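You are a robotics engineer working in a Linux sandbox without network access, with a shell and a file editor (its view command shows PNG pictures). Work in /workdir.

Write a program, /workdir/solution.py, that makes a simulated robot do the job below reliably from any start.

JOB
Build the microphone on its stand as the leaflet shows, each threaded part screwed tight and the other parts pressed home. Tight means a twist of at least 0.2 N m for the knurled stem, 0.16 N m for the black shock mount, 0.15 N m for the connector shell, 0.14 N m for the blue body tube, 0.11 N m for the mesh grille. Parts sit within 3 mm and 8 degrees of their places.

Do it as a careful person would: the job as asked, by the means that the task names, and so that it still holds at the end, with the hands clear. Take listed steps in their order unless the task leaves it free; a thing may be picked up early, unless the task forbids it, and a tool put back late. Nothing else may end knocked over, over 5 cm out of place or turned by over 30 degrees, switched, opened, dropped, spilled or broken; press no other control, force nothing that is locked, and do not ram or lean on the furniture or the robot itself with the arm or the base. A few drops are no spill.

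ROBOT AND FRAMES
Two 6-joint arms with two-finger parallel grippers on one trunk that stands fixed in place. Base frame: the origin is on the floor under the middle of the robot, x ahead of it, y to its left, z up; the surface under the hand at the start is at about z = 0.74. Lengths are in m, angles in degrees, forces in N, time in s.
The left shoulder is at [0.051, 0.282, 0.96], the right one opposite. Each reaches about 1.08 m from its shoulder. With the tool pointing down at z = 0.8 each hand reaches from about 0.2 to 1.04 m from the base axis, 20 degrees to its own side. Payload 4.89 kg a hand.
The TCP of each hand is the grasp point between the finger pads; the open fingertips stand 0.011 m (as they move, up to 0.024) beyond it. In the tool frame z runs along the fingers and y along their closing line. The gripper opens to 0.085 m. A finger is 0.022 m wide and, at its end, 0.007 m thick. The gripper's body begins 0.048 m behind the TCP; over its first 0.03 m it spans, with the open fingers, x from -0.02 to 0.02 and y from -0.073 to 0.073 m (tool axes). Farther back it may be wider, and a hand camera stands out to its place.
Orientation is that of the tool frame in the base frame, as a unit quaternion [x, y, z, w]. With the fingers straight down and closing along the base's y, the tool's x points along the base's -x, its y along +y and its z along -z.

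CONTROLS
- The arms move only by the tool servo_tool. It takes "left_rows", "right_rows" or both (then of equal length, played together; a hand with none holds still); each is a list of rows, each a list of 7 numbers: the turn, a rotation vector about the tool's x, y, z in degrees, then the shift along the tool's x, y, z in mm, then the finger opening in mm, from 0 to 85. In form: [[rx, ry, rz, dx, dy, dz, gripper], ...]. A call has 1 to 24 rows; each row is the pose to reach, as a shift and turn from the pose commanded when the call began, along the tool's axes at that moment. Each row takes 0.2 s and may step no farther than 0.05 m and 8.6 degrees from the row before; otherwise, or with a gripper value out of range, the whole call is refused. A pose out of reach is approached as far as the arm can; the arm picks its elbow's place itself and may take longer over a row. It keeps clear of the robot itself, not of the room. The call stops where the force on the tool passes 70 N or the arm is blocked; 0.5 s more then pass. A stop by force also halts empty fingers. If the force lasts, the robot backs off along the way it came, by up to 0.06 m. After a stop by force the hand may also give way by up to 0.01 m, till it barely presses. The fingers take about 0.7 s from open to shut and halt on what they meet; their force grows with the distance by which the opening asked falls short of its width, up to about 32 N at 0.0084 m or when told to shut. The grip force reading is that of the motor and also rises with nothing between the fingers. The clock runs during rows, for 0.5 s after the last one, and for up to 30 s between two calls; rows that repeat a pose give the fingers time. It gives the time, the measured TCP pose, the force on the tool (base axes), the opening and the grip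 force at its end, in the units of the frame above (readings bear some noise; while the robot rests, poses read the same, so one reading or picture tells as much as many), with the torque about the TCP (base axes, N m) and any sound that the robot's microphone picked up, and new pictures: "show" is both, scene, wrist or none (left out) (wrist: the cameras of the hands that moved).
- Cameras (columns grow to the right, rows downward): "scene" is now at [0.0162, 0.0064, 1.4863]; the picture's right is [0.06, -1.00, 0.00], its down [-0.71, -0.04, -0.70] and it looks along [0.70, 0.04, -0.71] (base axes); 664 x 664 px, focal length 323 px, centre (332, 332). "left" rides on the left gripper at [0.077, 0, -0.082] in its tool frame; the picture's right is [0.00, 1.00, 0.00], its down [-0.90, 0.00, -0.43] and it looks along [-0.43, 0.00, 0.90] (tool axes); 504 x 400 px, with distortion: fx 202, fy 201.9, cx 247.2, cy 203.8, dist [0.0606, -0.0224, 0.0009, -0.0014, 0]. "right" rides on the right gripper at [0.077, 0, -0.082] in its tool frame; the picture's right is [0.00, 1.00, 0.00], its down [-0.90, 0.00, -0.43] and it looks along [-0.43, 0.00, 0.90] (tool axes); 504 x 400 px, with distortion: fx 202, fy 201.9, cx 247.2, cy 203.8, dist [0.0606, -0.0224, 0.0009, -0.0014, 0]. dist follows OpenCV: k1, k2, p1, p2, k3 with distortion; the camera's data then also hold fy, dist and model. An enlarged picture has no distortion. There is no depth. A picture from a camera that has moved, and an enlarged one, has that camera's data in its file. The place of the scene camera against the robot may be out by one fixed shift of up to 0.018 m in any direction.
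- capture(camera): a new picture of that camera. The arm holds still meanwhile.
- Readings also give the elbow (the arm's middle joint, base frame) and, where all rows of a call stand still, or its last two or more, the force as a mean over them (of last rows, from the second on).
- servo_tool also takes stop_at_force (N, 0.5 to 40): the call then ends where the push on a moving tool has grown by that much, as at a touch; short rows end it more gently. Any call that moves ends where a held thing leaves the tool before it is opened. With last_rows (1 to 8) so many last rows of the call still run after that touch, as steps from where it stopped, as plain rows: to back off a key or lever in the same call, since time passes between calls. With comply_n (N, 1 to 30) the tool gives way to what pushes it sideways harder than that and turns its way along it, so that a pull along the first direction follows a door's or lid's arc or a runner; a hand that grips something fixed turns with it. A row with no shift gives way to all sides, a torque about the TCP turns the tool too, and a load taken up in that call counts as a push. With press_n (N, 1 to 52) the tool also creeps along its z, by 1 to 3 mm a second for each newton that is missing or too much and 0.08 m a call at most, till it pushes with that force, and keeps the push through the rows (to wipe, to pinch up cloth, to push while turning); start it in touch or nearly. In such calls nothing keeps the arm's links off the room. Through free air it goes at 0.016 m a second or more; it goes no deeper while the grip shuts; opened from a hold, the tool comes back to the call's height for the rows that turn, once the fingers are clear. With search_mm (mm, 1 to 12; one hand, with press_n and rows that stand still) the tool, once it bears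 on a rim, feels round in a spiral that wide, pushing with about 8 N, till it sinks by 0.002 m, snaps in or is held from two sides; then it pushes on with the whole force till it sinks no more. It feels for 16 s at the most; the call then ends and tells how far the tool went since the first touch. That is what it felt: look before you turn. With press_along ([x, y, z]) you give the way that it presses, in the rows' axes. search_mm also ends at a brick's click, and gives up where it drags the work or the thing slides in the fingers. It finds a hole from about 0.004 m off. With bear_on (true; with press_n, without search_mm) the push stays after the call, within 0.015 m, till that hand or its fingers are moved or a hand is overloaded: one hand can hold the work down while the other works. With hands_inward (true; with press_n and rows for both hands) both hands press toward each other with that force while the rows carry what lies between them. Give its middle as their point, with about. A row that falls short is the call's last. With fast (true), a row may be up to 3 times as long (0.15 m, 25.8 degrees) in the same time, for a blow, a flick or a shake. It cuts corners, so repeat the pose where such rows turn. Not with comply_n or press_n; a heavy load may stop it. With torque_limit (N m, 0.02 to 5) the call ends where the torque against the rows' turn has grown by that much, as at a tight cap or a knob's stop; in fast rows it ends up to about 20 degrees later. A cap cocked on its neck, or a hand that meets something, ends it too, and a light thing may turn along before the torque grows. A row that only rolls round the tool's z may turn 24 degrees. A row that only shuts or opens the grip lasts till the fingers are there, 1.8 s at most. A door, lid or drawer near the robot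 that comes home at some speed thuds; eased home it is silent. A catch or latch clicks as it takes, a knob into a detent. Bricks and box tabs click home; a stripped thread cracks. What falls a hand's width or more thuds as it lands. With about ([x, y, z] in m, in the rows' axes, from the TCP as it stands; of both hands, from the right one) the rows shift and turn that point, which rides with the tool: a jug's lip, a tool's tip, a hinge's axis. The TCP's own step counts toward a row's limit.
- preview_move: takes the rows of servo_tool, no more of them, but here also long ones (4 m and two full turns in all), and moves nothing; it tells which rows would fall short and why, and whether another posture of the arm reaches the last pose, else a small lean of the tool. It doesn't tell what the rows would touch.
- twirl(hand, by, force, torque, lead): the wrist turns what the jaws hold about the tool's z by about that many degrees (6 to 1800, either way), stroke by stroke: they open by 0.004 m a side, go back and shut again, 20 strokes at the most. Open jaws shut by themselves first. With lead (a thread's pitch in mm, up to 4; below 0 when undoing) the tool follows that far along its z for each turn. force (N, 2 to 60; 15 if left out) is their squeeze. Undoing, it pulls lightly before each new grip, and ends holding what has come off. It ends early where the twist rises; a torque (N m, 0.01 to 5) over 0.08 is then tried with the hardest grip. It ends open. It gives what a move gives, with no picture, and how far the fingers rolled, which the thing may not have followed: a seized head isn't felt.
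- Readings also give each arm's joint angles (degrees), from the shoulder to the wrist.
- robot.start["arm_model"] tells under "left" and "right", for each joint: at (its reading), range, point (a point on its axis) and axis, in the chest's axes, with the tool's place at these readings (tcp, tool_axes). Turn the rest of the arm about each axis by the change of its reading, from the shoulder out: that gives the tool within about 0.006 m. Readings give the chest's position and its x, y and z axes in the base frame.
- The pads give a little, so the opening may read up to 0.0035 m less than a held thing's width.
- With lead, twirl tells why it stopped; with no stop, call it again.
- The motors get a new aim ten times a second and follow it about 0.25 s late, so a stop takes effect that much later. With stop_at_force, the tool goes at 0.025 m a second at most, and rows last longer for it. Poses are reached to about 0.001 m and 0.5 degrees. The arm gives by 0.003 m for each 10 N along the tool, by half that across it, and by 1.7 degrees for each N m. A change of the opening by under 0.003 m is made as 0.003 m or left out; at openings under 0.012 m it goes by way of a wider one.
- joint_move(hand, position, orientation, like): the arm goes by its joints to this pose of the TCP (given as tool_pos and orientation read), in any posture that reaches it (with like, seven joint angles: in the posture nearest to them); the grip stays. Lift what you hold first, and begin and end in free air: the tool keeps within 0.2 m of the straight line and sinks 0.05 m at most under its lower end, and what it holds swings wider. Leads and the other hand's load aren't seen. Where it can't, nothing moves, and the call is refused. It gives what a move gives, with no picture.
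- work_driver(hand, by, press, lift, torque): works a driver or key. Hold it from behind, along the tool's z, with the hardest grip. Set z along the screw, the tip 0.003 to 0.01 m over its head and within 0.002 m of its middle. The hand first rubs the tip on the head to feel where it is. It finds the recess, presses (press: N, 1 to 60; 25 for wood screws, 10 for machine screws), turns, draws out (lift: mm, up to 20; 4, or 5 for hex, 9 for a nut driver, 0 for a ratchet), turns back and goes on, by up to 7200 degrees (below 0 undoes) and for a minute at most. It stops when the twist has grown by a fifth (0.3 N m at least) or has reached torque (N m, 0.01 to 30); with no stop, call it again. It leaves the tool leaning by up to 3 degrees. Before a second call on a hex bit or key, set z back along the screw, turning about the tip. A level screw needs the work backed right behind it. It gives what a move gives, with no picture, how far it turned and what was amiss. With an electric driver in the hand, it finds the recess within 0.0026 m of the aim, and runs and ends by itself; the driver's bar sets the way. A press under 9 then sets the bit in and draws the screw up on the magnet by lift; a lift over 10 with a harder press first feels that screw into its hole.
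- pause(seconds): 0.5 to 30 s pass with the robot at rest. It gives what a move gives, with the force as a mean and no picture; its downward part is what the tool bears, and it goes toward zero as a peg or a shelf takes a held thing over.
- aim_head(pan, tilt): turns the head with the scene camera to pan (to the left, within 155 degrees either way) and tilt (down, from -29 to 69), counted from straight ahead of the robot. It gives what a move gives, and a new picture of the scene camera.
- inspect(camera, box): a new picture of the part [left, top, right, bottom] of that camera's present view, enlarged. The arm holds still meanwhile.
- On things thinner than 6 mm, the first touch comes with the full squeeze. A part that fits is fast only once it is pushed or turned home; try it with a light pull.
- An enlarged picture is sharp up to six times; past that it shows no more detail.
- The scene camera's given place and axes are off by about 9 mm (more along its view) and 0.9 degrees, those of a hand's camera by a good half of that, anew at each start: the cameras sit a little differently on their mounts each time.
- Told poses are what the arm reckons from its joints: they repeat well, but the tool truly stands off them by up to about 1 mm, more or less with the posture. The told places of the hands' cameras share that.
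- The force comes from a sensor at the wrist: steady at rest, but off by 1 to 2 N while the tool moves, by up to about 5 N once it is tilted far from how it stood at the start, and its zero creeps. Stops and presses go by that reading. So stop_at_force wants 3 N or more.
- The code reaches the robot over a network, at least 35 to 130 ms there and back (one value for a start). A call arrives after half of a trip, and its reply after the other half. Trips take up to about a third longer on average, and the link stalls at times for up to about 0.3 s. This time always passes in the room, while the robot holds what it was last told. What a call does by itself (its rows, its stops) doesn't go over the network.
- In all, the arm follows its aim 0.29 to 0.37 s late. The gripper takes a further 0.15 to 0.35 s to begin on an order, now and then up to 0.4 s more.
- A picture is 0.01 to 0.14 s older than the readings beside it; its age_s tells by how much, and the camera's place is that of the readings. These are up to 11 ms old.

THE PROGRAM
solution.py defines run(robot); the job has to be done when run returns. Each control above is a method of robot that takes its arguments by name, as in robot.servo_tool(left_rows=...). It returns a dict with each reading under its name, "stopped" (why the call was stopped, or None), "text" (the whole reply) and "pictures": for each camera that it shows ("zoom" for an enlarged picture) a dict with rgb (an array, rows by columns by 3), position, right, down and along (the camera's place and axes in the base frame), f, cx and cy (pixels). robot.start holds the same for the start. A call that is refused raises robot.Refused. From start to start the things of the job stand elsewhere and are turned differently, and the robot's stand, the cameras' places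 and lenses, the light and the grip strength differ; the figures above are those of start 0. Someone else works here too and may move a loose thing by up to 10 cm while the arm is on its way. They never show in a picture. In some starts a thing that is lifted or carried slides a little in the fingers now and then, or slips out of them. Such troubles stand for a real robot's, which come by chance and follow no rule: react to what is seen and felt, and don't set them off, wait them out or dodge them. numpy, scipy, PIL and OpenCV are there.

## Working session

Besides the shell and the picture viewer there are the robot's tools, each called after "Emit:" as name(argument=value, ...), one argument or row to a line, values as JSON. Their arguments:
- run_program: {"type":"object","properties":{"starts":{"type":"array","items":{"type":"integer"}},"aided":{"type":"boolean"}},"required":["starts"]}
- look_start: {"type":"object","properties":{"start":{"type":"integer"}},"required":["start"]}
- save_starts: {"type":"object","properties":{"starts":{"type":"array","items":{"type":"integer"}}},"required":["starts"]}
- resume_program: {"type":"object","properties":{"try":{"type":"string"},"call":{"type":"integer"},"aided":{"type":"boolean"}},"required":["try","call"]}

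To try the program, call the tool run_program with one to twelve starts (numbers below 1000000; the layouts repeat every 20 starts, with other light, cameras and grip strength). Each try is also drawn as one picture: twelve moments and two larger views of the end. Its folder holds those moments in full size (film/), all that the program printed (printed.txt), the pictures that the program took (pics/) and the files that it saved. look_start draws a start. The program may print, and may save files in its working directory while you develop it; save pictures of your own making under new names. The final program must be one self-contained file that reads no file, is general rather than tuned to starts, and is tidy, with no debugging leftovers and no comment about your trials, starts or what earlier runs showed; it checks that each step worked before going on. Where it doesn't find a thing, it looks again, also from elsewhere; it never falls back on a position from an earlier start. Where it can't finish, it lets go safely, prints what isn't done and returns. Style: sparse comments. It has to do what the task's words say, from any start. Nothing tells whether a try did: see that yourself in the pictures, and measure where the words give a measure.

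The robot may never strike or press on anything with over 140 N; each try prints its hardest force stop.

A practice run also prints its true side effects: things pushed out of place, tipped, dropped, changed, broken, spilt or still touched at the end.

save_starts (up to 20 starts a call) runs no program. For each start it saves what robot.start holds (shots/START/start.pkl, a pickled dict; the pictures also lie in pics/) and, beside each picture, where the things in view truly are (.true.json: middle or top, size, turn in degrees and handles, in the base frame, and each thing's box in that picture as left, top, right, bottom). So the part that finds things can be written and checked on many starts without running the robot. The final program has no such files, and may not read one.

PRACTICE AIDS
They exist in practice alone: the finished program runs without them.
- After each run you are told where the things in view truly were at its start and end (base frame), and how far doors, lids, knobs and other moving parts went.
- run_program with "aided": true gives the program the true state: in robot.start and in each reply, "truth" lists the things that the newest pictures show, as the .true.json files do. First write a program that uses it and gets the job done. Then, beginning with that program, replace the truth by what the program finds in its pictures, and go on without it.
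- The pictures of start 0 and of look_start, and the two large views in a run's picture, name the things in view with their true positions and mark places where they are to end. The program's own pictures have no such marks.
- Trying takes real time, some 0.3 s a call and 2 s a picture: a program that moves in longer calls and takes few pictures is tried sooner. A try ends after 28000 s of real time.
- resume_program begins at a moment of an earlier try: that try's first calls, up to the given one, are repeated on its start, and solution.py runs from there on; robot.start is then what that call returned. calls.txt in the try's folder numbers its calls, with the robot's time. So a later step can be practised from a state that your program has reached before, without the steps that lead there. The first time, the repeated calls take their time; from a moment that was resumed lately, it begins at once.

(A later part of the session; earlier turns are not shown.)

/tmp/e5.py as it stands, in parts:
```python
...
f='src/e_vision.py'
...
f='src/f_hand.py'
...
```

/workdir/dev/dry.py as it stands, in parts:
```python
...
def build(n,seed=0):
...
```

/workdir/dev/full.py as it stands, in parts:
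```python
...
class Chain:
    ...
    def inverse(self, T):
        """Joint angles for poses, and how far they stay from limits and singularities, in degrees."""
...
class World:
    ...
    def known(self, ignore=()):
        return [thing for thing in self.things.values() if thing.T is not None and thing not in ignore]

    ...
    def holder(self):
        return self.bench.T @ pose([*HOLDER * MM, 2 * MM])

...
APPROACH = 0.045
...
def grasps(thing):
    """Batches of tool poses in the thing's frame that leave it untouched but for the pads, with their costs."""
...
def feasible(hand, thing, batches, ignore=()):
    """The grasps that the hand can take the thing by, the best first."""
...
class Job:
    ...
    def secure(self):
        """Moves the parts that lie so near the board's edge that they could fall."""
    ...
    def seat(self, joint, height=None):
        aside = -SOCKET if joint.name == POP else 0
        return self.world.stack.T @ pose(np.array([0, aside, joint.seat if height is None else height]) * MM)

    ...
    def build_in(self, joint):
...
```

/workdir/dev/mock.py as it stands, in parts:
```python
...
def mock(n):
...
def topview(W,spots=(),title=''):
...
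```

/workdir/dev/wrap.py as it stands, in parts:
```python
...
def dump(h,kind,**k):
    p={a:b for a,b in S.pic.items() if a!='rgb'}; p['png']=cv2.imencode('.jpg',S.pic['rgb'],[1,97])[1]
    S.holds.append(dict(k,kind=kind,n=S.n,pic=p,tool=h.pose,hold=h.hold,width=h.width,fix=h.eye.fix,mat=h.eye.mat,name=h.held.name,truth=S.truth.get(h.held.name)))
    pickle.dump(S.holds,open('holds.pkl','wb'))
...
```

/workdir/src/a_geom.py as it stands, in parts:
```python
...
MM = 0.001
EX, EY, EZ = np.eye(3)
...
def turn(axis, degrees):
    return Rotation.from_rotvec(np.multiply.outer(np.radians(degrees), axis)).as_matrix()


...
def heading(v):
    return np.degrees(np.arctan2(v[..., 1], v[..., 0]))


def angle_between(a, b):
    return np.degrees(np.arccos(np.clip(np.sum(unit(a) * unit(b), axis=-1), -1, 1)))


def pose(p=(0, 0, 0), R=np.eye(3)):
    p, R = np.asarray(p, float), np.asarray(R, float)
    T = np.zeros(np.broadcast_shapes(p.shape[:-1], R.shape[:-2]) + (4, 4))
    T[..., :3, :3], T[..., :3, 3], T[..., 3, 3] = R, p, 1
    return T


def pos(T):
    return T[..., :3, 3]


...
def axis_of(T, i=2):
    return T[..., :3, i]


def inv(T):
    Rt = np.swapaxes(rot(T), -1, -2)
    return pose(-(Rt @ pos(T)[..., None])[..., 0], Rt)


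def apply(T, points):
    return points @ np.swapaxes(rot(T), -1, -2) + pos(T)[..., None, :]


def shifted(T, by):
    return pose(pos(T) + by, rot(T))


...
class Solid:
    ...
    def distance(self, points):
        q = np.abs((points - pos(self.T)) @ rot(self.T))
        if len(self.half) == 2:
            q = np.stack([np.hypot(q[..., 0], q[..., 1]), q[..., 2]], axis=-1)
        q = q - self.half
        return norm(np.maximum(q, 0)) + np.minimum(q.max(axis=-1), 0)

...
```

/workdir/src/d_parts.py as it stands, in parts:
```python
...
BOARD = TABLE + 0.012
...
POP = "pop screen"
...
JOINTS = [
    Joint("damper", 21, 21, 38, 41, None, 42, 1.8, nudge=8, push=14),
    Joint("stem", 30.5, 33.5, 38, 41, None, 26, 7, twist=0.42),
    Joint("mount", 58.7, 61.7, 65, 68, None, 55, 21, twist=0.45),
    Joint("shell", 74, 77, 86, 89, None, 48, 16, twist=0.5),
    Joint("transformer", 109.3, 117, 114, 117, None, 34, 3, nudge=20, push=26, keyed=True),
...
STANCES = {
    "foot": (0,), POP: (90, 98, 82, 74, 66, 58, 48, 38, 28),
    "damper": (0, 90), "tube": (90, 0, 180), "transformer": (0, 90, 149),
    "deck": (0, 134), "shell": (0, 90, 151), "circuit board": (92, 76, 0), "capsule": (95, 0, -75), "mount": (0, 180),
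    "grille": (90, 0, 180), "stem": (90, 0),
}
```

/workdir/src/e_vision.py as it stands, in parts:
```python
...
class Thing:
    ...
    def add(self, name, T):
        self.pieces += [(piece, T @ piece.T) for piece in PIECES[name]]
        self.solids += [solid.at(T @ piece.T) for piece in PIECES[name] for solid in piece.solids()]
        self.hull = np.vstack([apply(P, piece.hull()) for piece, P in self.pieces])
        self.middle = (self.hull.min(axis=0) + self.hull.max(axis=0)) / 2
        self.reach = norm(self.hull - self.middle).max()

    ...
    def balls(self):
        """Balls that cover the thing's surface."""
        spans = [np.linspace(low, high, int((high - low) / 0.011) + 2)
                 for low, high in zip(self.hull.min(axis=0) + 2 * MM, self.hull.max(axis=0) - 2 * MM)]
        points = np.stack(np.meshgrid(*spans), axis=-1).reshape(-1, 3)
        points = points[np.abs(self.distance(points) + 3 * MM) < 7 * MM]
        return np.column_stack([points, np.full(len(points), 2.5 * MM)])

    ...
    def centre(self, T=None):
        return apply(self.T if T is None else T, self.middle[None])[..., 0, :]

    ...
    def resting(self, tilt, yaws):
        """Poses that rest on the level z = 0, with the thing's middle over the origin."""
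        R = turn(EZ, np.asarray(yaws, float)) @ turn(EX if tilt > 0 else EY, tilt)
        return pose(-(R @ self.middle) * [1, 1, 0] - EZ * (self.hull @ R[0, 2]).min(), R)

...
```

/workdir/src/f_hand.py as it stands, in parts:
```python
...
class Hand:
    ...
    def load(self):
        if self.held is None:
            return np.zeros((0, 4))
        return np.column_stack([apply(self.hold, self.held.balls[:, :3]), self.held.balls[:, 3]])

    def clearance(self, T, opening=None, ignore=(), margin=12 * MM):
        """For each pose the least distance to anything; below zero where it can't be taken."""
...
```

Emit:
run_program(
  starts=[403,402,405,400,411,417],
)

```text
start 403: the program ran to its end; ended at 2338 s after 1072 calls; force stops 0; side effects: none; picture: runs/066_start403/film.png
truly, at the start (base frame, m): heavy round stand foot middle [0.51, 0.07, 0.772], turned -9.0 degrees; red rubber damper middle [0.702, 0.1, 0.757], turned -114.0 degrees; knurled stem middle [0.484, 0.395, 0.765], turned -157.0 degrees; black shock mount middle [0.601, 0.417, 0.767], turned -14.0 degrees; connector shell middle [0.665, 0.251, 0.774], turned -80.0 degrees; copper output transformer middle [0.578, 0.214, 0.764], turned 18.0 degrees; green circuit board middle [0.428, -0.075, 0.75], turned 46.0 degrees; blue body tube middle [0.596, -0.235, 0.776], turned 116.0 degrees; cream capsule deck middle [0.642, -0.17, 0.766], turned 164.0 degrees; gold microphone capsule middle [0.455, -0.171, 0.758], turned -5.0 degrees; mesh grille middle [0.733, -0.29, 0.777], turned 180.0 degrees; pop screen middle [0.513, -0.252, 0.878], turned -90.0 degrees; microphone work board middle [0.702, 0.049, 0.754], turned -90.0 degrees; microphone leaflet middle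 [0.864, 0.05, 0.885], turned -90.0 degrees
truly, at the end (base frame, m): heavy round stand foot middle [0.51, 0.07, 0.772], turned -9.0 degrees; red rubber damper middle [0.51, 0.07, 0.777], turned -123.0 degrees; knurled stem middle [0.51, 0.07, 0.801], turned 130.0 degrees; black shock mount middle [0.51, 0.07, 0.826], turned -30.0 degrees; connector shell middle [0.51, 0.07, 0.847], turned -93.0 degrees; copper output transformer middle [0.51, 0.07, 0.873], turned -8.0 degrees; green circuit board middle [0.51, 0.07, 0.902], turned -9.0 degrees; blue body tube middle [0.51, 0.07, 0.897], turned 136.0 degrees; cream capsule deck middle [0.51, 0.07, 0.949], turned -159.0 degrees; gold microphone capsule middle [0.51, 0.07, 0.976], turned -10.0 degrees; mesh grille middle [0.51, 0.07, 0.969], turned 158.0 degrees; pop screen middle [0.5, 0.009, 0.898], turned -10.0 degrees

start 402: the program ran to its end; ended at 2473 s after 1124 calls; force stops 0; side effects: none; picture: runs/066_start402/film.png
truly, at the start (base frame, m): heavy round stand foot middle [0.486, 0.003, 0.772], turned 83.0 degrees; red rubber damper middle [0.62, 0.165, 0.757], turned -49.0 degrees; knurled stem middle [0.64, 0.092, 0.765], turned 95.0 degrees; black shock mount middle [0.498, 0.2, 0.767], turned 173.0 degrees; connector shell middle [0.677, 0.339, 0.774], turned 88.0 degrees; copper output transformer middle [0.655, 0.044, 0.764], turned 173.0 degrees; green circuit board middle [0.332, -0.357, 0.749], turned 91.0 degrees; blue body tube middle [0.421, -0.373, 0.776], turned 156.0 degrees; cream capsule deck middle [0.633, -0.185, 0.766], turned -54.0 degrees; gold microphone capsule middle [0.575, -0.356, 0.758], turned -1.0 degrees; mesh grille middle [0.64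, -0.353, 0.777], turned 155.0 degrees; pop screen middle [0.428, -0.277, 0.878], turned -94.0 degrees; microphone leaflet middle [0.799, -0.002, 0.885], turned -94.0 degrees; microphone work board middle [0.638, 0.009, 0.754], turned -94.0 degrees
truly, at the end (base frame, m): heavy round stand foot middle [0.486, 0.002, 0.772], turned 83.0 degrees; red rubber damper middle [0.486, 0.002, 0.777], turned -86.0 degrees; knurled stem middle [0.486, 0.002, 0.801], turned 59.0 degrees; black shock mount middle [0.486, 0.002, 0.826], turned 159.0 degrees; connector shell middle [0.486, 0.002, 0.847], turned 153.0 degrees; copper output transformer middle [0.486, 0.002, 0.873], turned 82.0 degrees; green circuit board middle [0.486, 0.002, 0.902], turned -98.0 degrees; blue body tube middle [0.486, 0.002, 0.897], turned -83.0 degrees; cream capsule deck middle [0.486, 0.002, 0.949], turned -47.0 degrees; gold microphone capsule middle [0.486, 0.002, 0.976], turned 83.0 degrees; mesh grille middle [0.486, 0.002, 0.969], turned 73.0 degrees; pop screen middle [0.547, -0.005, 0.898], turned -97.0 degrees

start 405: the program ran to its end; ended at 2305 s after 1058 calls; force stops 0; side effects: none; picture: runs/066_start405/film.png
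truly, at the start (base frame, m): heavy round stand foot middle [0.493, 0.03, 0.772], turned -92.0 degrees; red rubber damper middle [0.313, -0.053, 0.757], turned 176.0 degrees; knurled stem middle [0.498, 0.142, 0.765], turned -106.0 degrees; black shock mount middle [0.448, 0.38, 0.767], turned 16.0 degrees; connector shell middle [0.593, 0.261, 0.774], turned 148.0 degrees; copper output transformer middle [0.339, 0.042, 0.764], turned 67.0 degrees; green circuit board middle [0.48, -0.348, 0.757], turned -136.0 degrees; blue body tube middle [0.559, -0.282, 0.776], turned -13.0 degrees; cream capsule deck middle [0.321, -0.178, 0.766], turned -156.0 degrees; gold microphone capsule middle [0.487, -0.107, 0.758], turned 126.0 degrees; mesh grille middle [0.307, -0.258, 0.777], turned 117.0 degrees; pop screen middle [0.369, -0.267, 0.878], turned -92.0 degrees; microphone leaflet middle [0.729, 0.023, 0.885], turned -92.0 degrees; microphone work board middle [0.568, 0.028, 0.754], turned -92.0 degrees
truly, at the end (base frame, m): heavy round stand foot middle [0.493, 0.03, 0.772], turned -92.0 degrees; red rubber damper middle [0.492, 0.031, 0.777], turned -156.0 degrees; knurled stem middle [0.493, 0.03, 0.801], turned 64.0 degrees; black shock mount middle [0.493, 0.03, 0.826], turned -67.0 degrees; connector shell middle [0.493, 0.03, 0.847], turned 142.0 degrees; blue body tube middle [0.493, 0.03, 0.897], turned 159.0 degrees; gold microphone capsule middle [0.493, 0.03, 0.976], turned -92.0 degrees; mesh grille middle [0.493, 0.03, 0.969], turned 18.0 degrees; pop screen middle [0.431, 0.032, 0.898], turned -92.0 degrees

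start 400: the program ran to its end; ended at 2466 s after 1059 calls; force stops 0; side effects: none; picture: runs/066_start400/film.png
truly, at the start (base frame, m): heavy round stand foot middle [0.625, 0.012, 0.772], turned -5.0 degrees; red rubber damper middle [0.658, 0.169, 0.757], turned -4.0 degrees; knurled stem middle [0.477, 0.186, 0.765], turned -162.0 degrees; black shock mount middle [0.491, 0.304, 0.767], turned -135.0 degrees; connector shell middle [0.609, 0.305, 0.774], turned 60.0 degrees; copper output transformer middle [0.721, 0.213, 0.764], turned -10.0 degrees; green circuit board middle [0.451, 0.027, 0.757], turned -91.0 degrees; blue body tube middle [0.461, -0.206, 0.776], turned 32.0 degrees; cream capsule deck middle [0.678, -0.317, 0.766], turned -129.0 degrees; gold microphone capsule middle [0.47, -0.3, 0.758], turned 160.0 degrees; mesh grille middle [0.546, -0.158, 0.777], turned 49.0 degrees; pop screen middle [0.521, -0.261, 0.878], turned -91.0 degrees; microphone work board middle [0.718, 0.035, 0.754], turned -91.0 degrees; microphone leaflet middle [0.88, 0.031, 0.885], turned -91.0 degrees
truly, at the end (base frame, m): heavy round stand foot middle [0.625, 0.012, 0.772], turned -5.0 degrees; red rubber damper middle [0.625, 0.012, 0.777], turned -24.0 degrees; knurled stem middle [0.625, 0.012, 0.801], turned 143.0 degrees; black shock mount middle [0.625, 0.012, 0.826], turned -87.0 degrees; connector shell middle [0.625, 0.012, 0.847], turned 7.0 degrees; copper output transformer middle [0.625, 0.012, 0.873], turned -5.0 degrees; green circuit board middle [0.625, 0.012, 0.902], turned -6.0 degrees; blue body tube middle [0.625, 0.012, 0.897], turned 84.0 degrees; mesh grille middle [0.625, 0.012, 0.969], turned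 -93.0 degrees; pop screen middle [0.62, -0.05, 0.898], turned -5.0 degrees

start 411: the program ran to its end; ended at 2584 s after 1162 calls; force stops 0; side effects: none; picture: runs/066_start411/film.png
truly, at the start (base frame, m): heavy round stand foot middle [0.491, -0.135, 0.772], turned 94.0 degrees; red rubber damper middle [0.381, 0.028, 0.757], turned -153.0 degrees; knurled stem middle [0.354, -0.24, 0.765], turned 157.0 degrees; black shock mount middle [0.394, 0.203, 0.767], turned 48.0 degrees; connector shell middle [0.345, -0.051, 0.774], turned -135.0 degrees; copper output transformer middle [0.509, 0.169, 0.764], turned -177.0 degrees; green circuit board middle [0.486, -0.29, 0.757], turned 42.0 degrees; blue body tube middle [0.604, -0.423, 0.776], turned -178.0 degrees; cream capsule deck middle [0.464, -0.537, 0.766], turned -141.0 degrees; gold microphone capsule middle [0.289, -0.271, 0.758], turned -14.0 degrees; mesh grille middle [0.452, -0.378, 0.777], turned -98.0 degrees; pop screen middle [0.358, -0.46, 0.878], turned -90.0 degrees; microphone leaflet middle [0.71, -0.16, 0.885], turned -90.0 degrees; microphone work board middle [0.548, -0.16, 0.754], turned -90.0 degrees
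truly, at the end (base frame, m): heavy round stand foot middle [0.491, -0.134, 0.772], turned 94.0 degrees; red rubber damper middle [0.49, -0.134, 0.777], turned -180.0 degrees; knurled stem middle [0.491, -0.134, 0.801], turned 134.0 degrees; black shock mount middle [0.491, -0.134, 0.826], turned 121.0 degrees; connector shell middle [0.491, -0.134, 0.847], turned -135.0 degrees; copper output transformer middle [0.491, -0.134, 0.873], turned 90.0 degrees; green circuit board middle [0.491, -0.134, 0.902], turned 92.0 degrees; blue body tube middle [0.491, -0.134, 0.897], turned 137.0 degrees; mesh grille middle [0.491, -0.134, 0.969], turned -169.0 degrees; pop screen middle [0.553, -0.13, 0.898], turned -86.0 degrees
capsule: the capsule has moved

start 417: the program ran to its end; ended at 2261 s after 1051 calls; force stops 0; side effects: none; picture: runs/066_start417/film.png
truly, at the start (base frame, m): heavy round stand foot middle [0.361, -0.115, 0.772], turned -179.0 degrees; red rubber damper middle [0.326, 0.037, 0.757], turned -35.0 degrees; knurled stem middle [0.479, 0.127, 0.765], turned 163.0 degrees; black shock mount middle [0.323, 0.191, 0.767], turned 167.0 degrees; connector shell middle [0.563, 0.162, 0.774], turned -114.0 degrees; copper output transformer middle [0.507, 0.27, 0.764], turned -83.0 degrees; green circuit board middle [0.589, -0.279, 0.757], turned 24.0 degrees; blue body tube middle [0.315, -0.322, 0.776], turned -124.0 degrees; cream capsule deck middle [0.549, -0.388, 0.766], turned -177.0 degrees; gold microphone capsule middle [0.342, -0.413, 0.758], turned 91.0 degrees; mesh grille middle [0.434, -0.316, 0.777], turned 173.0 degrees; pop screen middle [0.369, -0.364, 0.878], turned -90.0 degrees; microphone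 leaflet middle [0.72, -0.063, 0.885], turned -90.0 degrees; microphone work board middle [0.558, -0.063, 0.754], turned -90.0 degrees
truly, at the end (base frame, m): heavy round stand foot middle [0.361, -0.115, 0.772], turned -179.0 degrees; red rubber damper middle [0.362, -0.114, 0.777], turned -65.0 degrees; knurled stem middle [0.361, -0.115, 0.801], turned 45.0 degrees; black shock mount middle [0.361, -0.115, 0.826], turned -153.0 degrees; connector shell middle [0.361, -0.115, 0.847], turned -160.0 degrees; copper output transformer middle [0.361, -0.115, 0.873], turned -180.0 degrees; green circuit board middle [0.361, -0.115, 0.902], turned 0.0 degrees; blue body tube middle [0.361, -0.115, 0.897], turned -129.0 degrees; cream capsule deck middle [0.361, -0.115, 0.949], turned -101.0 degrees; gold microphone capsule middle [0.361, -0.115, 0.976], turned -179.0 degrees; mesh grille middle [0.361, -0.115, 0.969], turned 155.0 degrees; pop screen middle [0.36, -0.053, 0.898], turned 1.0 degrees
```

```bash
cd /workdir; cp solution.py old/solution_066.py; cat runs/066_*/printed.txt; ls runs/066_start405; tail -5 runs/066_start405/calls.txt | cut -c1-250
```

```text
capsule: the capsule has moved
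calls.txt
film
film.png
pics
printed.txt
solution.py
1054 2296.4 s servo_tool
1055 2300.5 s servo_tool
1056 2301.6 s pause
1057 2301.7 s inspect
1058 2305.4 s servo_tool
```

View /workdir/runs/066_start405/film.png

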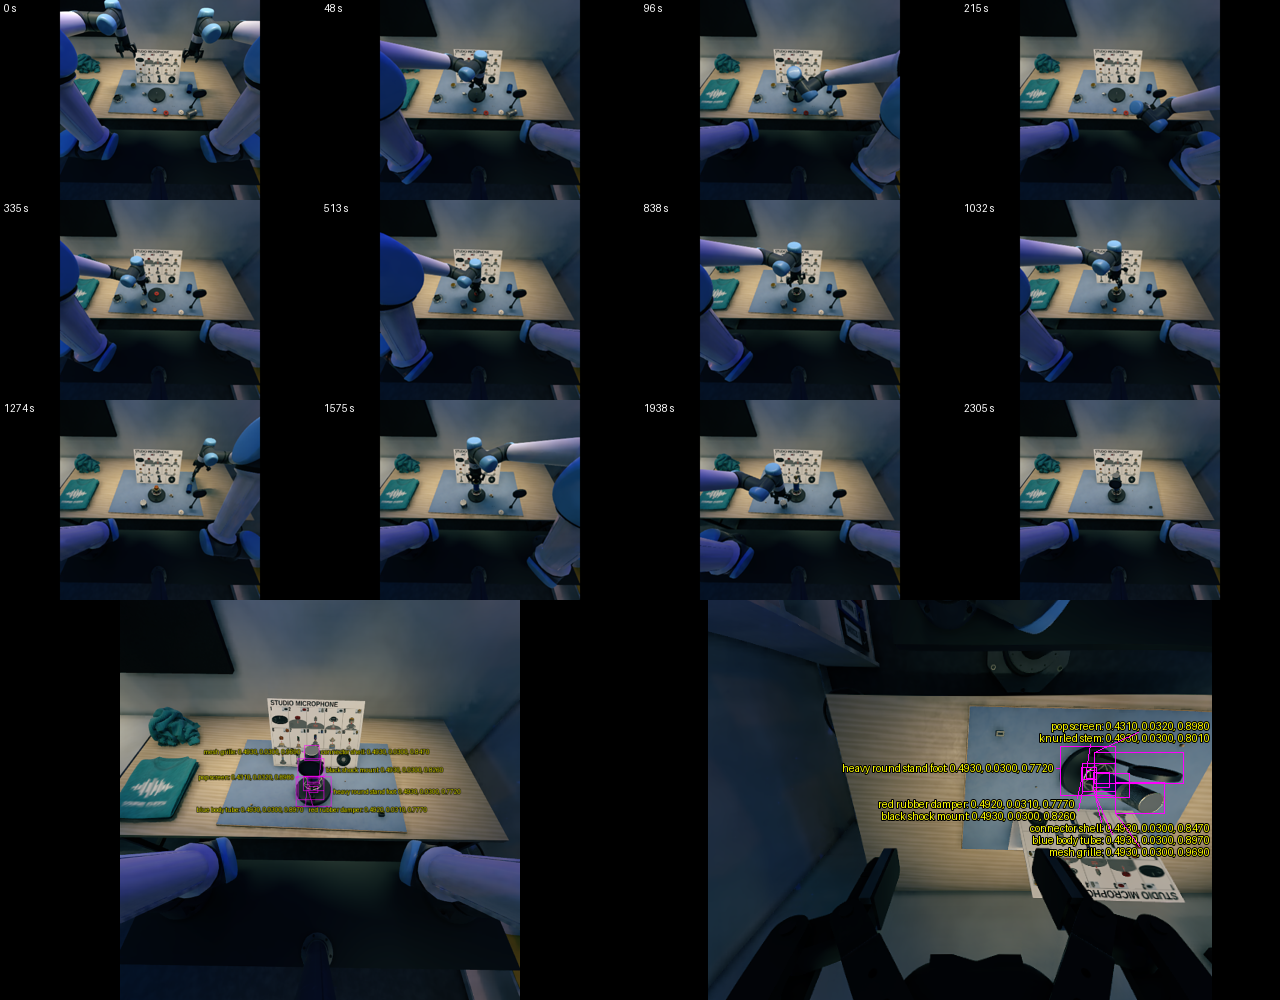

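```bash
cd /workdir/dev; cat > t_dist.py <<'EOF'
from mock import *
np.set_printoptions(precision=0,suppress=True,linewidth=200)
rows={}
for n in range(20):
    W,T=mock(n); B=inv(W.bench.T)
    print(n,'bench',pos(W.bench.T)[:2]/MM,'%.0f'%heading(axis_of(W.bench.T,0)),'foot',pos(B@W.stack.T)[:2]/MM,'%.0f'%heading(axis_of(B@W.stack.T,0)),end=' ')
    gaps=[]
    for th in W.known():
        if th.name=='pop screen': continue
        rows.setdefault(th.name,[]).append(apply(B,th.centre()[None])[0,:2]/MM)
        P=apply(th.T,th.hull)
        gaps.append(min((o.distance(apply(inv(o.T),P)).min()/MM,th.name[:4],o.name[:4]) for o in W.known((th,))))
    print(['%.0f %s-%s'%g for g in sorted(gaps)[:5:2]])
for k,v in rows.items():
    v=np.array(v); print(k,'x',np.sort(v[:,0]),'\n     y',np.sort(v[:,1]))
EOF
OMP_NUM_THREADS=1 python t_dist.py; cat dry_risk.py | head -40
```

```text
0 bench [718.  35.] -91 foot [ 25. -93.] 86 ['13 gril-tube', '35 caps-pop ', '39 damp-tran']
1 bench [625. -18.] -92 foot [ -15. -112.] 1 ['24 deck-foot', '28 caps-gril', '30 tube-gril']
2 bench [638.   9.] -94 foot [  17. -151.] 177 ['8 gril-caps', '13 stem-tran', '19 circ-tube']
3 bench [702.  49.] -90 foot [ -21. -192.] 81 ['27 deck-tube', '49 circ-caps', '53 stem-moun']
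4 bench [857. -22.] -89 foot [ -0. -75.] -0 ['27 tube-gril', '34 circ-pop ', '55 tran-moun']
5 bench [568.  28.] -92 foot [  1. -75.] 0 ['11 stem-foot', '16 gril-pop ', '36 caps-foot']
6 bench [ 610. -112.] -91 foot [  0. -75.] 0 ['12 tube-pop ', '38 foot-stem', '53 circ-caps']
7 bench [528. -68.] -87 foot [  48. -139.] -126 ['24 caps-pop ', '32 deck-circ', '38 gril-tube']
8 bench [ 528. -162.] -87 foot [  -9. -134.] 159 ['22 gril-caps', '29 tran-damp', '33 tube-gril']
9 bench [698.  40.] -90 foot [ -0. -75.] 0 ['19 caps-deck', '36 stem-moun', '52 shel-moun']
10 bench [657. -13.] -89 foot [  -2. -163.] -162 ['24 caps-gril', '28 stem-gril', '56 tube-deck']
11 bench [ 548. -160.] -90 foot [-25. -57.] -176 ['31 circ-gril', '38 caps-stem', '42 shel-damp']
12 bench [704. -47.] -90 foot [ -0. -75.] 0 ['27 caps-gril', '33 tube-pop ', '47 damp-shel']
13 bench [666.  36.] -90 foot [-12. -52.] -18 ['25 stem-shel', '32 deck-gril', '39 tran-shel']
14 bench [ 676. -107.] -90 foot [  13. -187.] -175 ['23 stem-shel', '31 caps-tube', '38 deck-tube']
15 bench [557.  40.] -89 foot [  1. -75.] -0 ['13 gril-tube', '29 stem-shel', '36 deck-tube']
16 bench [573. -48.] -92 foot [ -24. -170.] 90 ['16 caps-circ', '22 foot-circ', '32 tube-pop ']
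17 bench [558. -63.] -90 foot [  52. -197.] -89 ['27 gril-pop ', '40 tube-caps', '46 shel-stem']
18 bench [659.  -2.] -90 foot [ -0. -75.] 0 ['23 stem-moun', '24 caps-gril', '26 circ-pop ']
19 bench [648. -10.] -90 foot [-80. -41.] -84 ['11 circ-tube', '41 damp-deck', '47 tran-stem']
foot x [-80. -25. -24. -21. -15. -12.  -9.  -2.  -0.  -0.  -0.  -0.   0.   1.   1.  13.  17.  25.  48.  52.] 
     y [-197. -192. -187. -170. -163. -151. -139. -134. -112.  -93.  -75.  -75.  -75.  -75.  -75.  -75.  -75.  -57.  -52.  -41.]
damper x [-335. -333. -265. -230. -188. -182. -175. -168. -168. -156. -154. -133. -118. -100.  -66.  -51.   33.   49.   51.   90.] 
     y [-258. -256. -254. -253. -252. -248. -232. -220. -178. -167. -167. -130.  -62.  -51.  -37.  -29.  -23.   -6.    0.   33.]
tube x [159. 213. 224. 232. 242. 245. 256. 259. 263. 284. 288. 310. 322. 338. 351. 356. 359. 360. 367. 396.] 
     y [-253. -243. -243. -243. -190. -141. -129. -106.  -88.  -81.  -45.  -38.  -28.  -14.    2.   13.   13.   28.   40.   56.]
transformer x [-366. -355. -350. -333. -329. -318. -306. -299. -281. -280. -259. -241. -240. -216. -178. -165.  -80.  -65.  -36.   -6.] 
     y [-247. -242. -229. -191. -178. -124. -111.  -75.  -72.  -51.  -49.  -39.   -2.   -0.   15.   17.   25.   37.   37.   58.]
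deck x [111. 118. 127. 165. 194. 212. 214. 219. 227. 281. 314. 317. 325. 331. 336. 347. 353. 361. 371. 377.] 
     y [-248. -247. -241. -240. -204. -151. -140. -130. -107. -101.  -95.  -88.  -84.  -60.  -34.  -23.   -9.    9.   53.   60.]
shell x [-354. -332. -297. -291. -287. -282. -271. -268. -234. -225. -212. -202. -197. -184. -177. -159. -145. -109. -101.  -66.] 
     y [-251. -241. -203. -163. -160. -131. -114.  -61.  -55.  -54.  -37.  -24.  -22.  -17.    5.    5.   12.   16.   17.   28.]
circuit board x [ 13. 107. 119. 124. 130. 131. 137. 151. 160. 165. 175. 216. 319. 343. 348. 373. 379. 379. 386. 392.] 
     y [-280. -274. -267. -257. -244. -239. -236. -234. -217. -200. -172. -129. -113.  -98.  -75.  -73.  -62.   31.   36.   39.]
capsule x [102. 111. 138. 167. 174. 207. 215. 220. 249. 264. 280. 306. 311. 332. 334. 339. 350. 356. 369. 374.] 
     y [-259. -251. -249. -247. -242. -226. -224. -216. -149. -113. -105.  -79.  -76.  -60.  -57.  -44.  -37.   11.   33.   61.]
mount x [-368. -365. -363. -360. -360. -358. -348. -346. -336. -326. -316. -315. -307. -265. -256. -254. -254. -221. -211. -181.] 
     y [-235. -232. -211. -201. -193. -187. -185. -181. -175. -175. -160. -154. -153. -149. -134. -132. -124. -112. -101.  -59.]
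grille x [155. 184. 192. 196. 218. 218. 223. 226. 227. 253. 259. 270. 276. 295. 315. 336. 339. 361. 363. 374.] 
     y [-251. -245. -227. -169. -148. -128. -124. -121. -116.  -96.  -92.  -72.  -46.  -37.  -27.  -19.  -15.  -13.   27.   31.]
stem x [-350. -346. -335. -301. -295. -281. -207. -192. -190. -168. -147. -118. -111.  -90.  -83.  -78.  -12.   45.   77.   80.] 
     y [-249. -248. -247. -245. -244. -235. -218. -203. -194.  -97.  -86.  -79.  -75.  -74.  -16.  -14.  -11.   -4.   -4.   26.]
import dry,full,sys,time
from dry import *
rec=[]
_follow=Hand.follow; _go=Hand._go
def go(h,T):
    t=time.time(); legs=h.route(T); t=time.time()-t
    if h.held and legs:
        P=np.concatenate(legs); c=apply(inv(h.world.bench.T),h.held.centre(P@h.hold))
        d=c[:,1]+.3; p=1/(1+np.exp(np.clip((d-.3*c[:,2])/(.01+.15*c[:,2]),-30,30)))
        rec.append((h.held.name[:4],c[:,2].max()-max(c[0,2],c[-1,2]),c[:,2].max(),d.min(),p.mean(),len(P),t))
    _go(h,T)
Hand._go=go
tot=[]
for a in sys.argv[1:]:
    n,seed=int(a)%20,int(a)//20; j=build(n,seed); dry.out=[]; rec.clear(); t0=time.time()
    try:
        for joint in JOINTS: j.secure(); j.build_in(joint)
    except Trouble as e: print('FAIL',e)
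    print(a,' '.join('%s(+%d h%d d%d p%.2f)'%(r[0],r[1]*100,r[2]*100,r[3]*100,r[4]) for r in rec if r[1]>.07 or r[4]>.1),'| %d carries, sum p %.2f, plan %.1fs max %.1f, all %.0fs rows %d'%(len(rec),sum(r[4] for r in rec),sum(r[6] for r in rec),max(r[6] for r in rec),time.time()-t0,j.world.robot.rows),flush=True)
    tot+=rec
print('mean p %.3f mean h %.3f mean len %.0f'%tuple(np.mean([r[i] for r in tot]) for i in (4,2,5)))
```

```bash
cd /workdir/dev; cat > dry_new.py <<'EOF'
"""Dry run of the planner on random layouts."""
import dry,full,sys,time,traceback
from dry import *
LEFT=('damper','transformer','shell','mount','stem')
def layout(seed):
    j=build(seed%20); W=j.world; rng=np.random.default_rng(seed)
    W.bench.T=pose([rng.choice([rng.uniform(.52,.72),rng.uniform(.52,.87)]),rng.uniform(-.165,.06),BOARD],turn(EZ,-90+rng.uniform(-4,4))); B=W.bench.T
    for th in W.things.values(): th.T=None
    W.things[POP].T=W.holder()
    W.stack.T=B@pose([rng.uniform(-.08,.07),rng.uniform(-.2,-.04),0],turn(EZ,rng.uniform(0,360)))
    for k in rng.permutation([k for k in W.things if k not in('foot',POP)]):
        th=W.things[k]
        while True:
            x=rng.uniform(-.37,.09 if k in('damper','stem') else -.01 if k=='transformer' else -.06 if k=='shell' else -.18) if k in LEFT else rng.uniform(.1 if k!='circuit board' else .01,.385)
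            y=max(rng.uniform(-.3,.06),rng.uniform(-.26,-.24) if k!='mount' else -.235)
            T=B@shifted(th.resting(STANCES[k][0],[rng.uniform(0,360)])[0],[x,y,0]); P=apply(T,th.balls[:,:3])
            if W.distance(P).min()>rng.choice([.012,.025]): th.T=T; break
    return j
if __name__=='__main__':
  for a in sys.argv[1:]:
    j=layout(int(a)); out=dry.out=[]; t0=time.time(); W=j.world
    head='b%.0f,%.0f f%.0f,%.0f'%(*pos(W.bench.T)[:2]/MM,*pos(W.stack.T)[:2]/MM)
    try:
        for joint in JOINTS: j.secure(); j.build_in(joint)
    except Exception as e:
        out.append('FAIL %s: %r %s'%(joint.name,e,[f.name for f in traceback.extract_tb(e.__traceback__)[2:]]))
    print(a,head,' '.join(out),'%.0fs'%(time.time()-t0),flush=True)
EOF
export OMP_NUM_THREADS=1; (timeout 560 python dry_new.py $(seq 1000 2 1030) > /tmp/dn0.txt 2>&1 &) ; timeout 560 python dry_new.py $(seq 1001 2 1031) > /tmp/dn1.txt 2>&1; cat /tmp/dn0.txt /tmp/dn1.txt
```

```text
1000 b731,-119 f576,-69 tube^r(2.4 39>50 w47) damp~l(1.7 0>0 w42) gril^r(2.6 39>50 w50) stem^l(3.1 39>50 w26) circ~l(5.0 1>1 w30) circ^r(3.4 41>50 w30) caps~r(4.8 4>4 w32) caps^r(3.7 45>49 w32) 89s
1002 b645,-77 f475,-77 gril^r(2.5 39>50 w50) stem~l(4.2 0>0 w26) stem^l(2.6 39>50 w26) circ~r(6.0 18>18 w30) circ^l(3.3 41>50 w30) tube^r(2.4 39>50 w47) caps~r(6.0 14>14 w32) caps^r(3.7 45>50 w32) 92s
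1004 b520,-79 f341,-128 gril^r(2.7 39>50 w50) stem~r(4.1 0>0 w26) stem^r(2.7 39>50 w26) circ~l(4.8 1>1 w30) circ^r(3.2 42>49 w30) tube^l(3.4 19>70 w47) deck~r(1.2 9>9 w22) caps^r(4.3 45>50 w32) 95s
1006 b730,-112 f594,-87 gril^r(2.5 40>49 w50) stem^l(3.2 40>49 w26) circ~r(6.6 1>1 w49) circ^r(3.4 41>50 w30) tube^r(4.0 19>70 w47) deck~l(2.0 9>9 w22) caps~r(4.9 4>4 w32) caps^r(3.7 45>50 w32) 83s
1008 b805,56 f672,1 tube^r(3.4 19>70 w47) stem^l(3.1 40>49 w26) circ^l(4.0 41>50 w30) caps^r(4.4 45>49 w32) gril~r(3.8 0>0 w50) gril^r(2.3 39>50 w50) 76s
1010 b539,56 f406,17 stem^l(3.0 39>50 w26) tran~l(1.6 20>20 w34) circ^r(5.0 42>50 w30) tube^r(2.4 40>49 w47) caps~r(6.4 25>25 w32) caps^r(3.6 45>49 w32) gril^r(3.0 19>70 w50) 64s
1001 b525,28 f429,84 damp~l(2.0 9>10 w42) stem^l(3.2 40>49 w26) circ^l(4.0 41>50 w30) tube^r(2.4 40>49 w47) caps~r(5.0 4>4 w32) caps^r(3.7 45>49 w32) gril^r(2.7 49>40 w50) 73s
1003 b558,-16 f413,-50 stem~l(4.0 0>0 w26) stem^l(2.6 40>49 w26) circ^r(5.0 21>70 w30) tube^r(2.4 40>49 w47) caps~r(7.8 43>43 w32) caps^r(3.6 45>50 w32) gril~r(4.3 20>20 w50) gril^r(2.3 39>50 w50) 87s
1005 b846,-21 f675,-96 stem^l(3.1 49>40 w26) circ~l(5.2 1>1 w30) circ^l(3.3 42>49 w30) tube^r(2.4 40>49 w47) caps~r(4.9 4>4 w32) caps^l(3.6 45>50 w32) gril^r(4.6 61>29 w50) 74s
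1007 b806,-121 f678,-177 stem^l(3.1 40>49 w26) circ^r(4.8 51>40 w30) tube^r(2.3 39>50 w47) caps^r(4.5 45>49 w32) gril^r(2.4 40>49 w50) 52s
1009 b531,-102 f422,-118 stem^l(3.2 49>40 w26) caps~l(6.3 25>25 w32) tube^r(2.5 39>50 w47) deck~r(1.9 19>19 w22) FAIL circuit board: Trouble('no hand can get at the circuit board') ['prepare', 'next_move'] 56s
1011 b577,-147 f445,-119 stem^l(3.3 39>50 w26) circ~r(4.9 1>1 w30) circ^r(3.3 41>50 w30) tube^l(3.1 29>60 w47) caps~l(4.7 4>4 w32) caps^r(3.6 45>50 w32) gril^r(3.2 49>40 w50) 91s
1013 b548,-64 f430,-24 damp~l(1.8 0>0 w42) stem^l(3.1 40>49 w26) circ^l(4.3 42>49 w30) tube^r(2.3 40>49 w47) deck~r(1.7 20>20 w22) caps~r(5.8 4>4 w32) caps^r(3.7 45>50 w32) gril~r(3.8 0>0 w50) gril^r(2.4 39>50 w50) 81s
```

```bash
cd /workdir/dev; export OMP_NUM_THREADS=1; (nohup python dry_new.py $(seq 1012 2 1030) $(seq 1015 2 1061) > /tmp/dn2.txt 2>&1 &); cat > t_1009.py <<'EOF'
from dry_new import *
import pickle
j=layout(int(sys.argv[1])); dry.out=[]; W=j.world; ims=[topview(W)]
try:
    for joint in JOINTS: j.secure(); j.build_in(joint)
except Trouble as e: print(joint.name,e)
ims.append(topview(W)); cv2.imwrite('/tmp/top.png',cv2.resize(np.hstack(ims),None,fx=1.5,fy=1.5)[...,::-1])
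pickle.dump(j,open('/tmp/j%s.pkl'%sys.argv[1],'wb'))
th=W.things[joint.name]; print(th.centre(),apply(inv(W.bench.T),th.centre()[None]),th.tilt,th.moves)
for h in W.hands:
    f=feasible(h,th,grasps(th)); print(h.name,len(f),[(round(g.cost,1),g.width) for g in f[:3]])
EOF
python t_1009.py 1009
```

```text
circuit board no hand can get at the circuit board
[ 0.297 -0.402  0.757] [[ 0.289 -0.248  0.005]] 92.0 0
left 0 []
right 0 []
```

View /tmp/top.png

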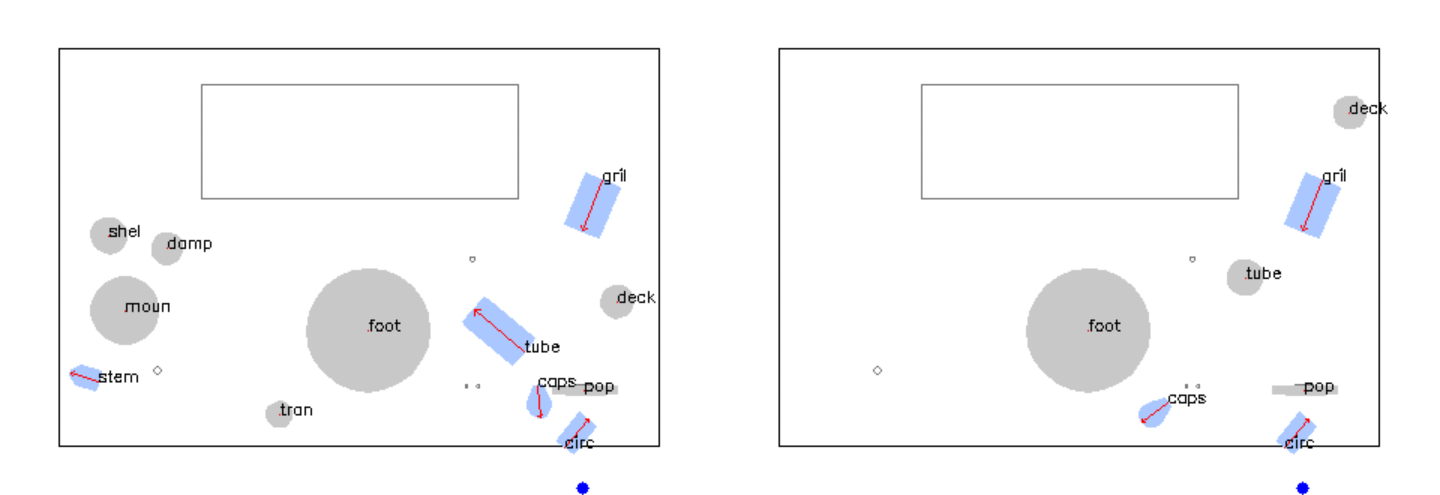

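```bash
cd /workdir/dev; export OMP_NUM_THREADS=1; cat > t_1009b.py <<'EOF'
from dry_new import *
import pickle
j=pickle.load(open('/tmp/j1009.pkl','rb')); W=j.world; th=W.things['circuit board']; pop=W.things[POP]
for h in W.hands:
    for ig in ((),(pop,)):
        f=feasible(h,th,grasps(th),ig); print(h.name,len(ig),len(f),[(round(g.cost,1),g.width,int(angle_between(axis_of(th.T@g.T),-EZ))) for g in f[:3]])
    for T,w,c in grasps(th):
        tools=th.T@T
        if len(T):
            q,sl=h.chain.inverse(tools); cl=h.clearance(tools,w+.006,(th,),2*MM)
            if cl.max()>-.004: i=cl.argmax(); print('  ',w,'best clear %.1f slack %.0f lean %.0f'%(cl[i]/MM,sl[i],angle_between(axis_of(tools[i]),-EZ)),[round(h.clearance(m[None],w+.006,(th,),2*MM)[0]/MM,1) for m in (tools[i]@pose([0,0,-APPROACH]),shifted(tools[i],EZ*.03),shifted(tools[i],EZ*.065))])
EOF
python t_1009b.py; cat /tmp/dn2.txt
```

```text
left 0 0 []
left 1 2 [(np.float64(5.1), 0.03, 11), (np.float64(5.1), 0.03, 11)]
right 0 0 []
right 1 19 [(np.float64(1.9), 0.03, 21), (np.float64(2.1), 0.03, 11), (np.float64(2.2), 0.03, 31)]
1012 b581,29 f474,9 tube^r(2.7 40>49 w47) damp~l(1.7 0>0 w42) stem^l(3.1 39>50 w26) circ~l(5.1 1>1 w30) circ^l(3.3 41>50 w30) caps~r(5.0 4>4 w32) caps^r(3.7 45>50 w32) gril^r(3.0 29>60 w50) 78s
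```

```bash
cd /workdir/dev; export OMP_NUM_THREADS=1; cat > dry_pop.py <<'EOF'
"""Dry run of the last step with the pop screen lying flat."""
from dry_new import *
for a in sys.argv[1:]:
    j=layout(int(a)); out=dry.out=[]; t0=time.time(); W=j.world; rng=np.random.default_rng(int(a)); pop=W.things[POP]; pop.T=None
    for J in JOINTS[:-1]: W.stack.add(J.name,inv(W.stack.T)@j.seat(J)); del W.things[J.name]
    while True:
        T=W.bench.T@shifted(pop.resting(90,[rng.uniform(0,360)])[0],[rng.uniform(-.25,.33),rng.uniform(-.22,.0),0])
        if W.distance(apply(T,pop.balls[:,:3])).min()>.004: pop.T=T; break
    head='b%.0f,%.0f f%.0f,%.0f sock %.0f pop %.0f,%.0f %.0f'%(*pos(W.bench.T)[:2]/MM,*pos(W.stack.T)[:2]/MM,heading(-axis_of(W.stack.T,1)),*pop.centre()[:2]/MM,heading(axis_of(pop.T)))
    tk=Job.take
    def take(j,h,p,g): out.append('take%s(%.1f %d)'%(h.name[0],g.cost,angle_between(axis_of(p.T@g.T),-EZ))); tk(j,h,p,g)
    Job.take=take
    try: j.secure(); j.build_in(JOINTS[-1])
    except Exception as e:
        out.append('FAIL %r %s'%(e,[f.name for f in traceback.extract_tb(e.__traceback__)[2:]]))
    Job.take=tk
    print(a,head,' '.join(out),'%.0fs'%(time.time()-t0),flush=True)
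EOF
timeout 500 python dry_pop.py $(seq 2000 2024); cat /tmp/dn2.txt
```

```text
2000 b635,-51 f588,-12 sock -31 pop 424,-186 28 pop ~r(5.1 0>0 w9) taker(1.2 0) taker(3.6 49) 7s
2001 b605,51 f565,81 sock 101 pop 431,-151 179 takel(4.2 39) 6s
2002 b856,-131 f707,-78 sock -117 pop 789,-440 141 taker(4.0 39) 3s
2003 b828,60 f657,107 sock -90 pop 769,-206 -70 taker(4.0 39) 4s
2004 b622,-16 f514,55 sock 18 pop 530,-312 20 pop ~r(4.9 0>0 w9) taker(1.2 0) pop ~r(7.4 0>0 w9) taker(0.8 0) pop ~r(10.4 0>0 w9) taker(0.8 0) pop ~r(13.4 0>0 w9) taker(0.8 0) pop ~r(16.4 0>0 w9) taker(0.8 0) pop ~r(19.4 0>0 w9) taker(0.8 0) pop ~r(22.4 0>0 w9) taker(0.8 0) pop ~r(25.4 0>0 w9) taker(0.8 0) pop ~r(28.4 0>0 w9) taker(0.8 0) pop ~r(31.4 0>0 w9) taker(0.8 0) pop ~r(34.4 0>0 w9) taker(0.8 0) pop ~r(37.4 0>0 w9) taker(0.8 0) FAIL Trouble("the pop screen can't be got ready") ['prepare'] 56s
2005 b689,37 f570,36 sock 62 pop 561,-124 -56 takel(7.2 29) 8s
2006 b694,-84 f505,-143 sock -34 pop 631,83 -32 taker(4.1 39) 4s
2007 b672,-16 f587,-25 sock -145 pop 568,-274 150 taker(4.0 39) 3s
2008 b699,-162 f597,-194 sock 155 pop 483,-448 40 pop ~r(5.8 0>0 w9) taker(2.0 0) taker(3.4 39) 6s
2009 b731,-69 f640,-14 sock -75 pop 584,-289 -7 taker(4.0 39) 3s
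2010 b725,-111 f645,-110 sock 135 pop 627,-363 -90 taker(4.1 49) 5s
2011 b608,-112 f519,-91 sock 145 pop 512,25 158 takel(4.0 39) 6s
2012 b568,-101 f432,-146 sock -22 pop 416,100 -92 pop ~l(5.5 0>7 w9) takel(1.3 0) taker(2.1 41) 10s
2013 b612,47 f500,39 sock 166 pop 524,-194 161 taker(4.3 39) 3s
2014 b770,-46 f679,-119 sock 98 pop 615,-217 153 taker(4.0 39) 6s
2015 b621,53 f526,118 sock 129 pop 583,-156 159 taker(4.0 39) 11s
2016 b639,-74 f587,-138 sock 4 pop 488,153 -20 pop ~l(4.9 0>0 w9) takel(1.2 0) pop ~l(7.4 0>0 w9) takel(0.8 0) pop ~l(10.2 0>0 w9) takel(0.6 0) pop ~l(13.3 0>0 w9) takel(0.6 0) pop ~l(16.2 0>0 w9) takel(0.6 0) pop ~l(19.3 0>0 w9) takel(0.6 0) pop ~l(22.2 0>0 w9) takel(0.6 0) pop ~l(25.3 0>0 w9) takel(0.6 0) pop ~l(28.2 0>0 w9) takel(0.6 0) pop ~l(31.3 0>0 w9) takel(0.6 0) pop ~l(34.2 0>0 w9) takel(0.6 0) pop ~l(37.3 0>0 w9) takel(0.6 0) FAIL Trouble("the pop screen can't be got ready") ['prepare'] 60s
2017 b708,-63 f581,-88 sock -66 pop 602,-348 72 taker(4.1 39) 3s
2018 b617,58 f573,113 sock 39 pop 447,237 174 pop ~l(5.4 0>0 w9) takel(1.2 0) takel(3.4 39) 15s
2019 b675,53 f549,74 sock 52 pop 555,192 166 pop ~l(5.4 0>0 w9) takel(1.3 0) takel(3.4 49) 14s
2020 b700,-3 f582,-53 sock 7 pop 625,-245 -20 taker(4.3 59) 5s
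2021 b849,-93 f689,-21 sock -4 pop 765,-391 94 pop ~r(4.8 0>0 w9) taker(1.1 0) pop ~r(7.3 0>0 w9) taker(0.6 0) pop ~r(10.3 0>0 w9) taker(0.6 0) pop ~r(13.3 0>0 w9) taker(0.6 0) pop ~r(16.3 0>0 w9) taker(0.6 0) pop ~r(19.3 0>0 w9) taker(0.6 0) pop ~r(22.3 0>0 w9) taker(0.6 0) pop ~r(25.3 0>0 w9) taker(0.6 0) pop ~r(28.3 0>0 w9) taker(0.6 0) pop ~r(31.3 0>0 w9) taker(0.6 0) pop ~r(34.3 0>0 w9) taker(0.6 0) pop ~r(37.3 0>0 w9) taker(0.6 0) FAIL Trouble("the pop screen can't be got ready") ['prepare'] 37s
2022 b569,-151 f388,-189 sock -163 pop 480,43 -90 pop ~l(4.8 0>0 w9) takel(1.2 0) pop ~l(7.2 0>0 w9) takel(0.6 0) pop ~l(10.3 0>0 w9) takel(0.6 0) pop ~l(13.2 0>0 w9) takel(0.6 0) pop ~l(16.3 0>0 w9) takel(0.6 0) pop ~l(19.2 0>0 w9) takel(0.6 0) pop ~l(22.3 0>0 w9) takel(0.6 0) pop ~l(25.2 0>0 w9) takel(0.6 0) pop ~l(28.3 0>0 w9) takel(0.6 0) pop ~l(31.2 0>0 w9) takel(0.6 0) pop ~l(34.3 0>0 w9) takel(0.6 0) pop ~l(37.2 0>0 w9) takel(0.6 0) FAIL Trouble("the pop screen can't be got ready") ['prepare'] 68s
2023 b538,-65 f460,-69 sock 32 pop 339,51 -147 takel(4.1 49) 3s
2024 b655,15 f464,60 sock -111 pop 577,-82 -115 taker(4.2 39) 3s
1012 b581,29 f474,9 tube^r(2.7 40>49 w47) damp~l(1.7 0>0 w42) stem^l(3.1 39>50 w26) circ~l(5.1 1>1 w30) circ^l(3.3 41>50 w30) caps~r(5.0 4>4 w32) caps^r(3.7 45>50 w32) gril^r(3.0 29>60 w50) 78s
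1014 b725,58 f660,103 gril~r(3.9 0>0 w50) tube^r(4.1 33>59 w47) stem^r(3.3 49>40 w26) circ^l(3.9 41>50 w30) deck~l(1.2 10>9 w22) caps~r(4.8 4>4 w32) caps^r(3.6 45>50 w32) gril^l(2.2 39>50 w50) 111s
1016 b566,-35 f516,-27 tube~r(4.2 0>0 w47) circ~r(10.2 20>20 w49) stem^l(3.1 39>50 w26) circ^r(3.4 41>50 w30) tube^l(2.3 39>50 w47) deck~l(1.8 20>20 w22) caps~r(4.9 4>4 w32) caps^r(3.6 45>49 w32) gril^r(3.0 30>59 w50) 99s
1018 b679,18 f526,-4 stem^l(3.3 49>40 w26) circ~r(5.4 1>1 w30) circ^r(3.4 41>50 w30) tube^r(2.6 40>49 w47) caps~r(4.8 4>4 w32) caps^r(3.7 45>50 w32) gril^r(4.4 24>70 w50) 64s
1020 b636,-6 f515,16 stem^l(3.1 39>50 w26) circ^r(4.0 41>50 w30) tube^l(2.3 40>49 w47) deck~r(1.7 19>19 w22) caps^r(4.6 54>43 w32) gril^r(2.5 39>50 w50) 82s
1022 b841,-20 f768,-51 tube^r(2.5 39>50 w47) stem~l(4.2 0>0 w26) stem^l(3.0 30>59 w26) circ^r(4.0 32>59 w30) deck~r(1.9 20>20 w22) caps~r(7.4 25>25 w32) caps^r(3.7 45>49 w32) gril^r(2.4 39>50 w50) 71s
```

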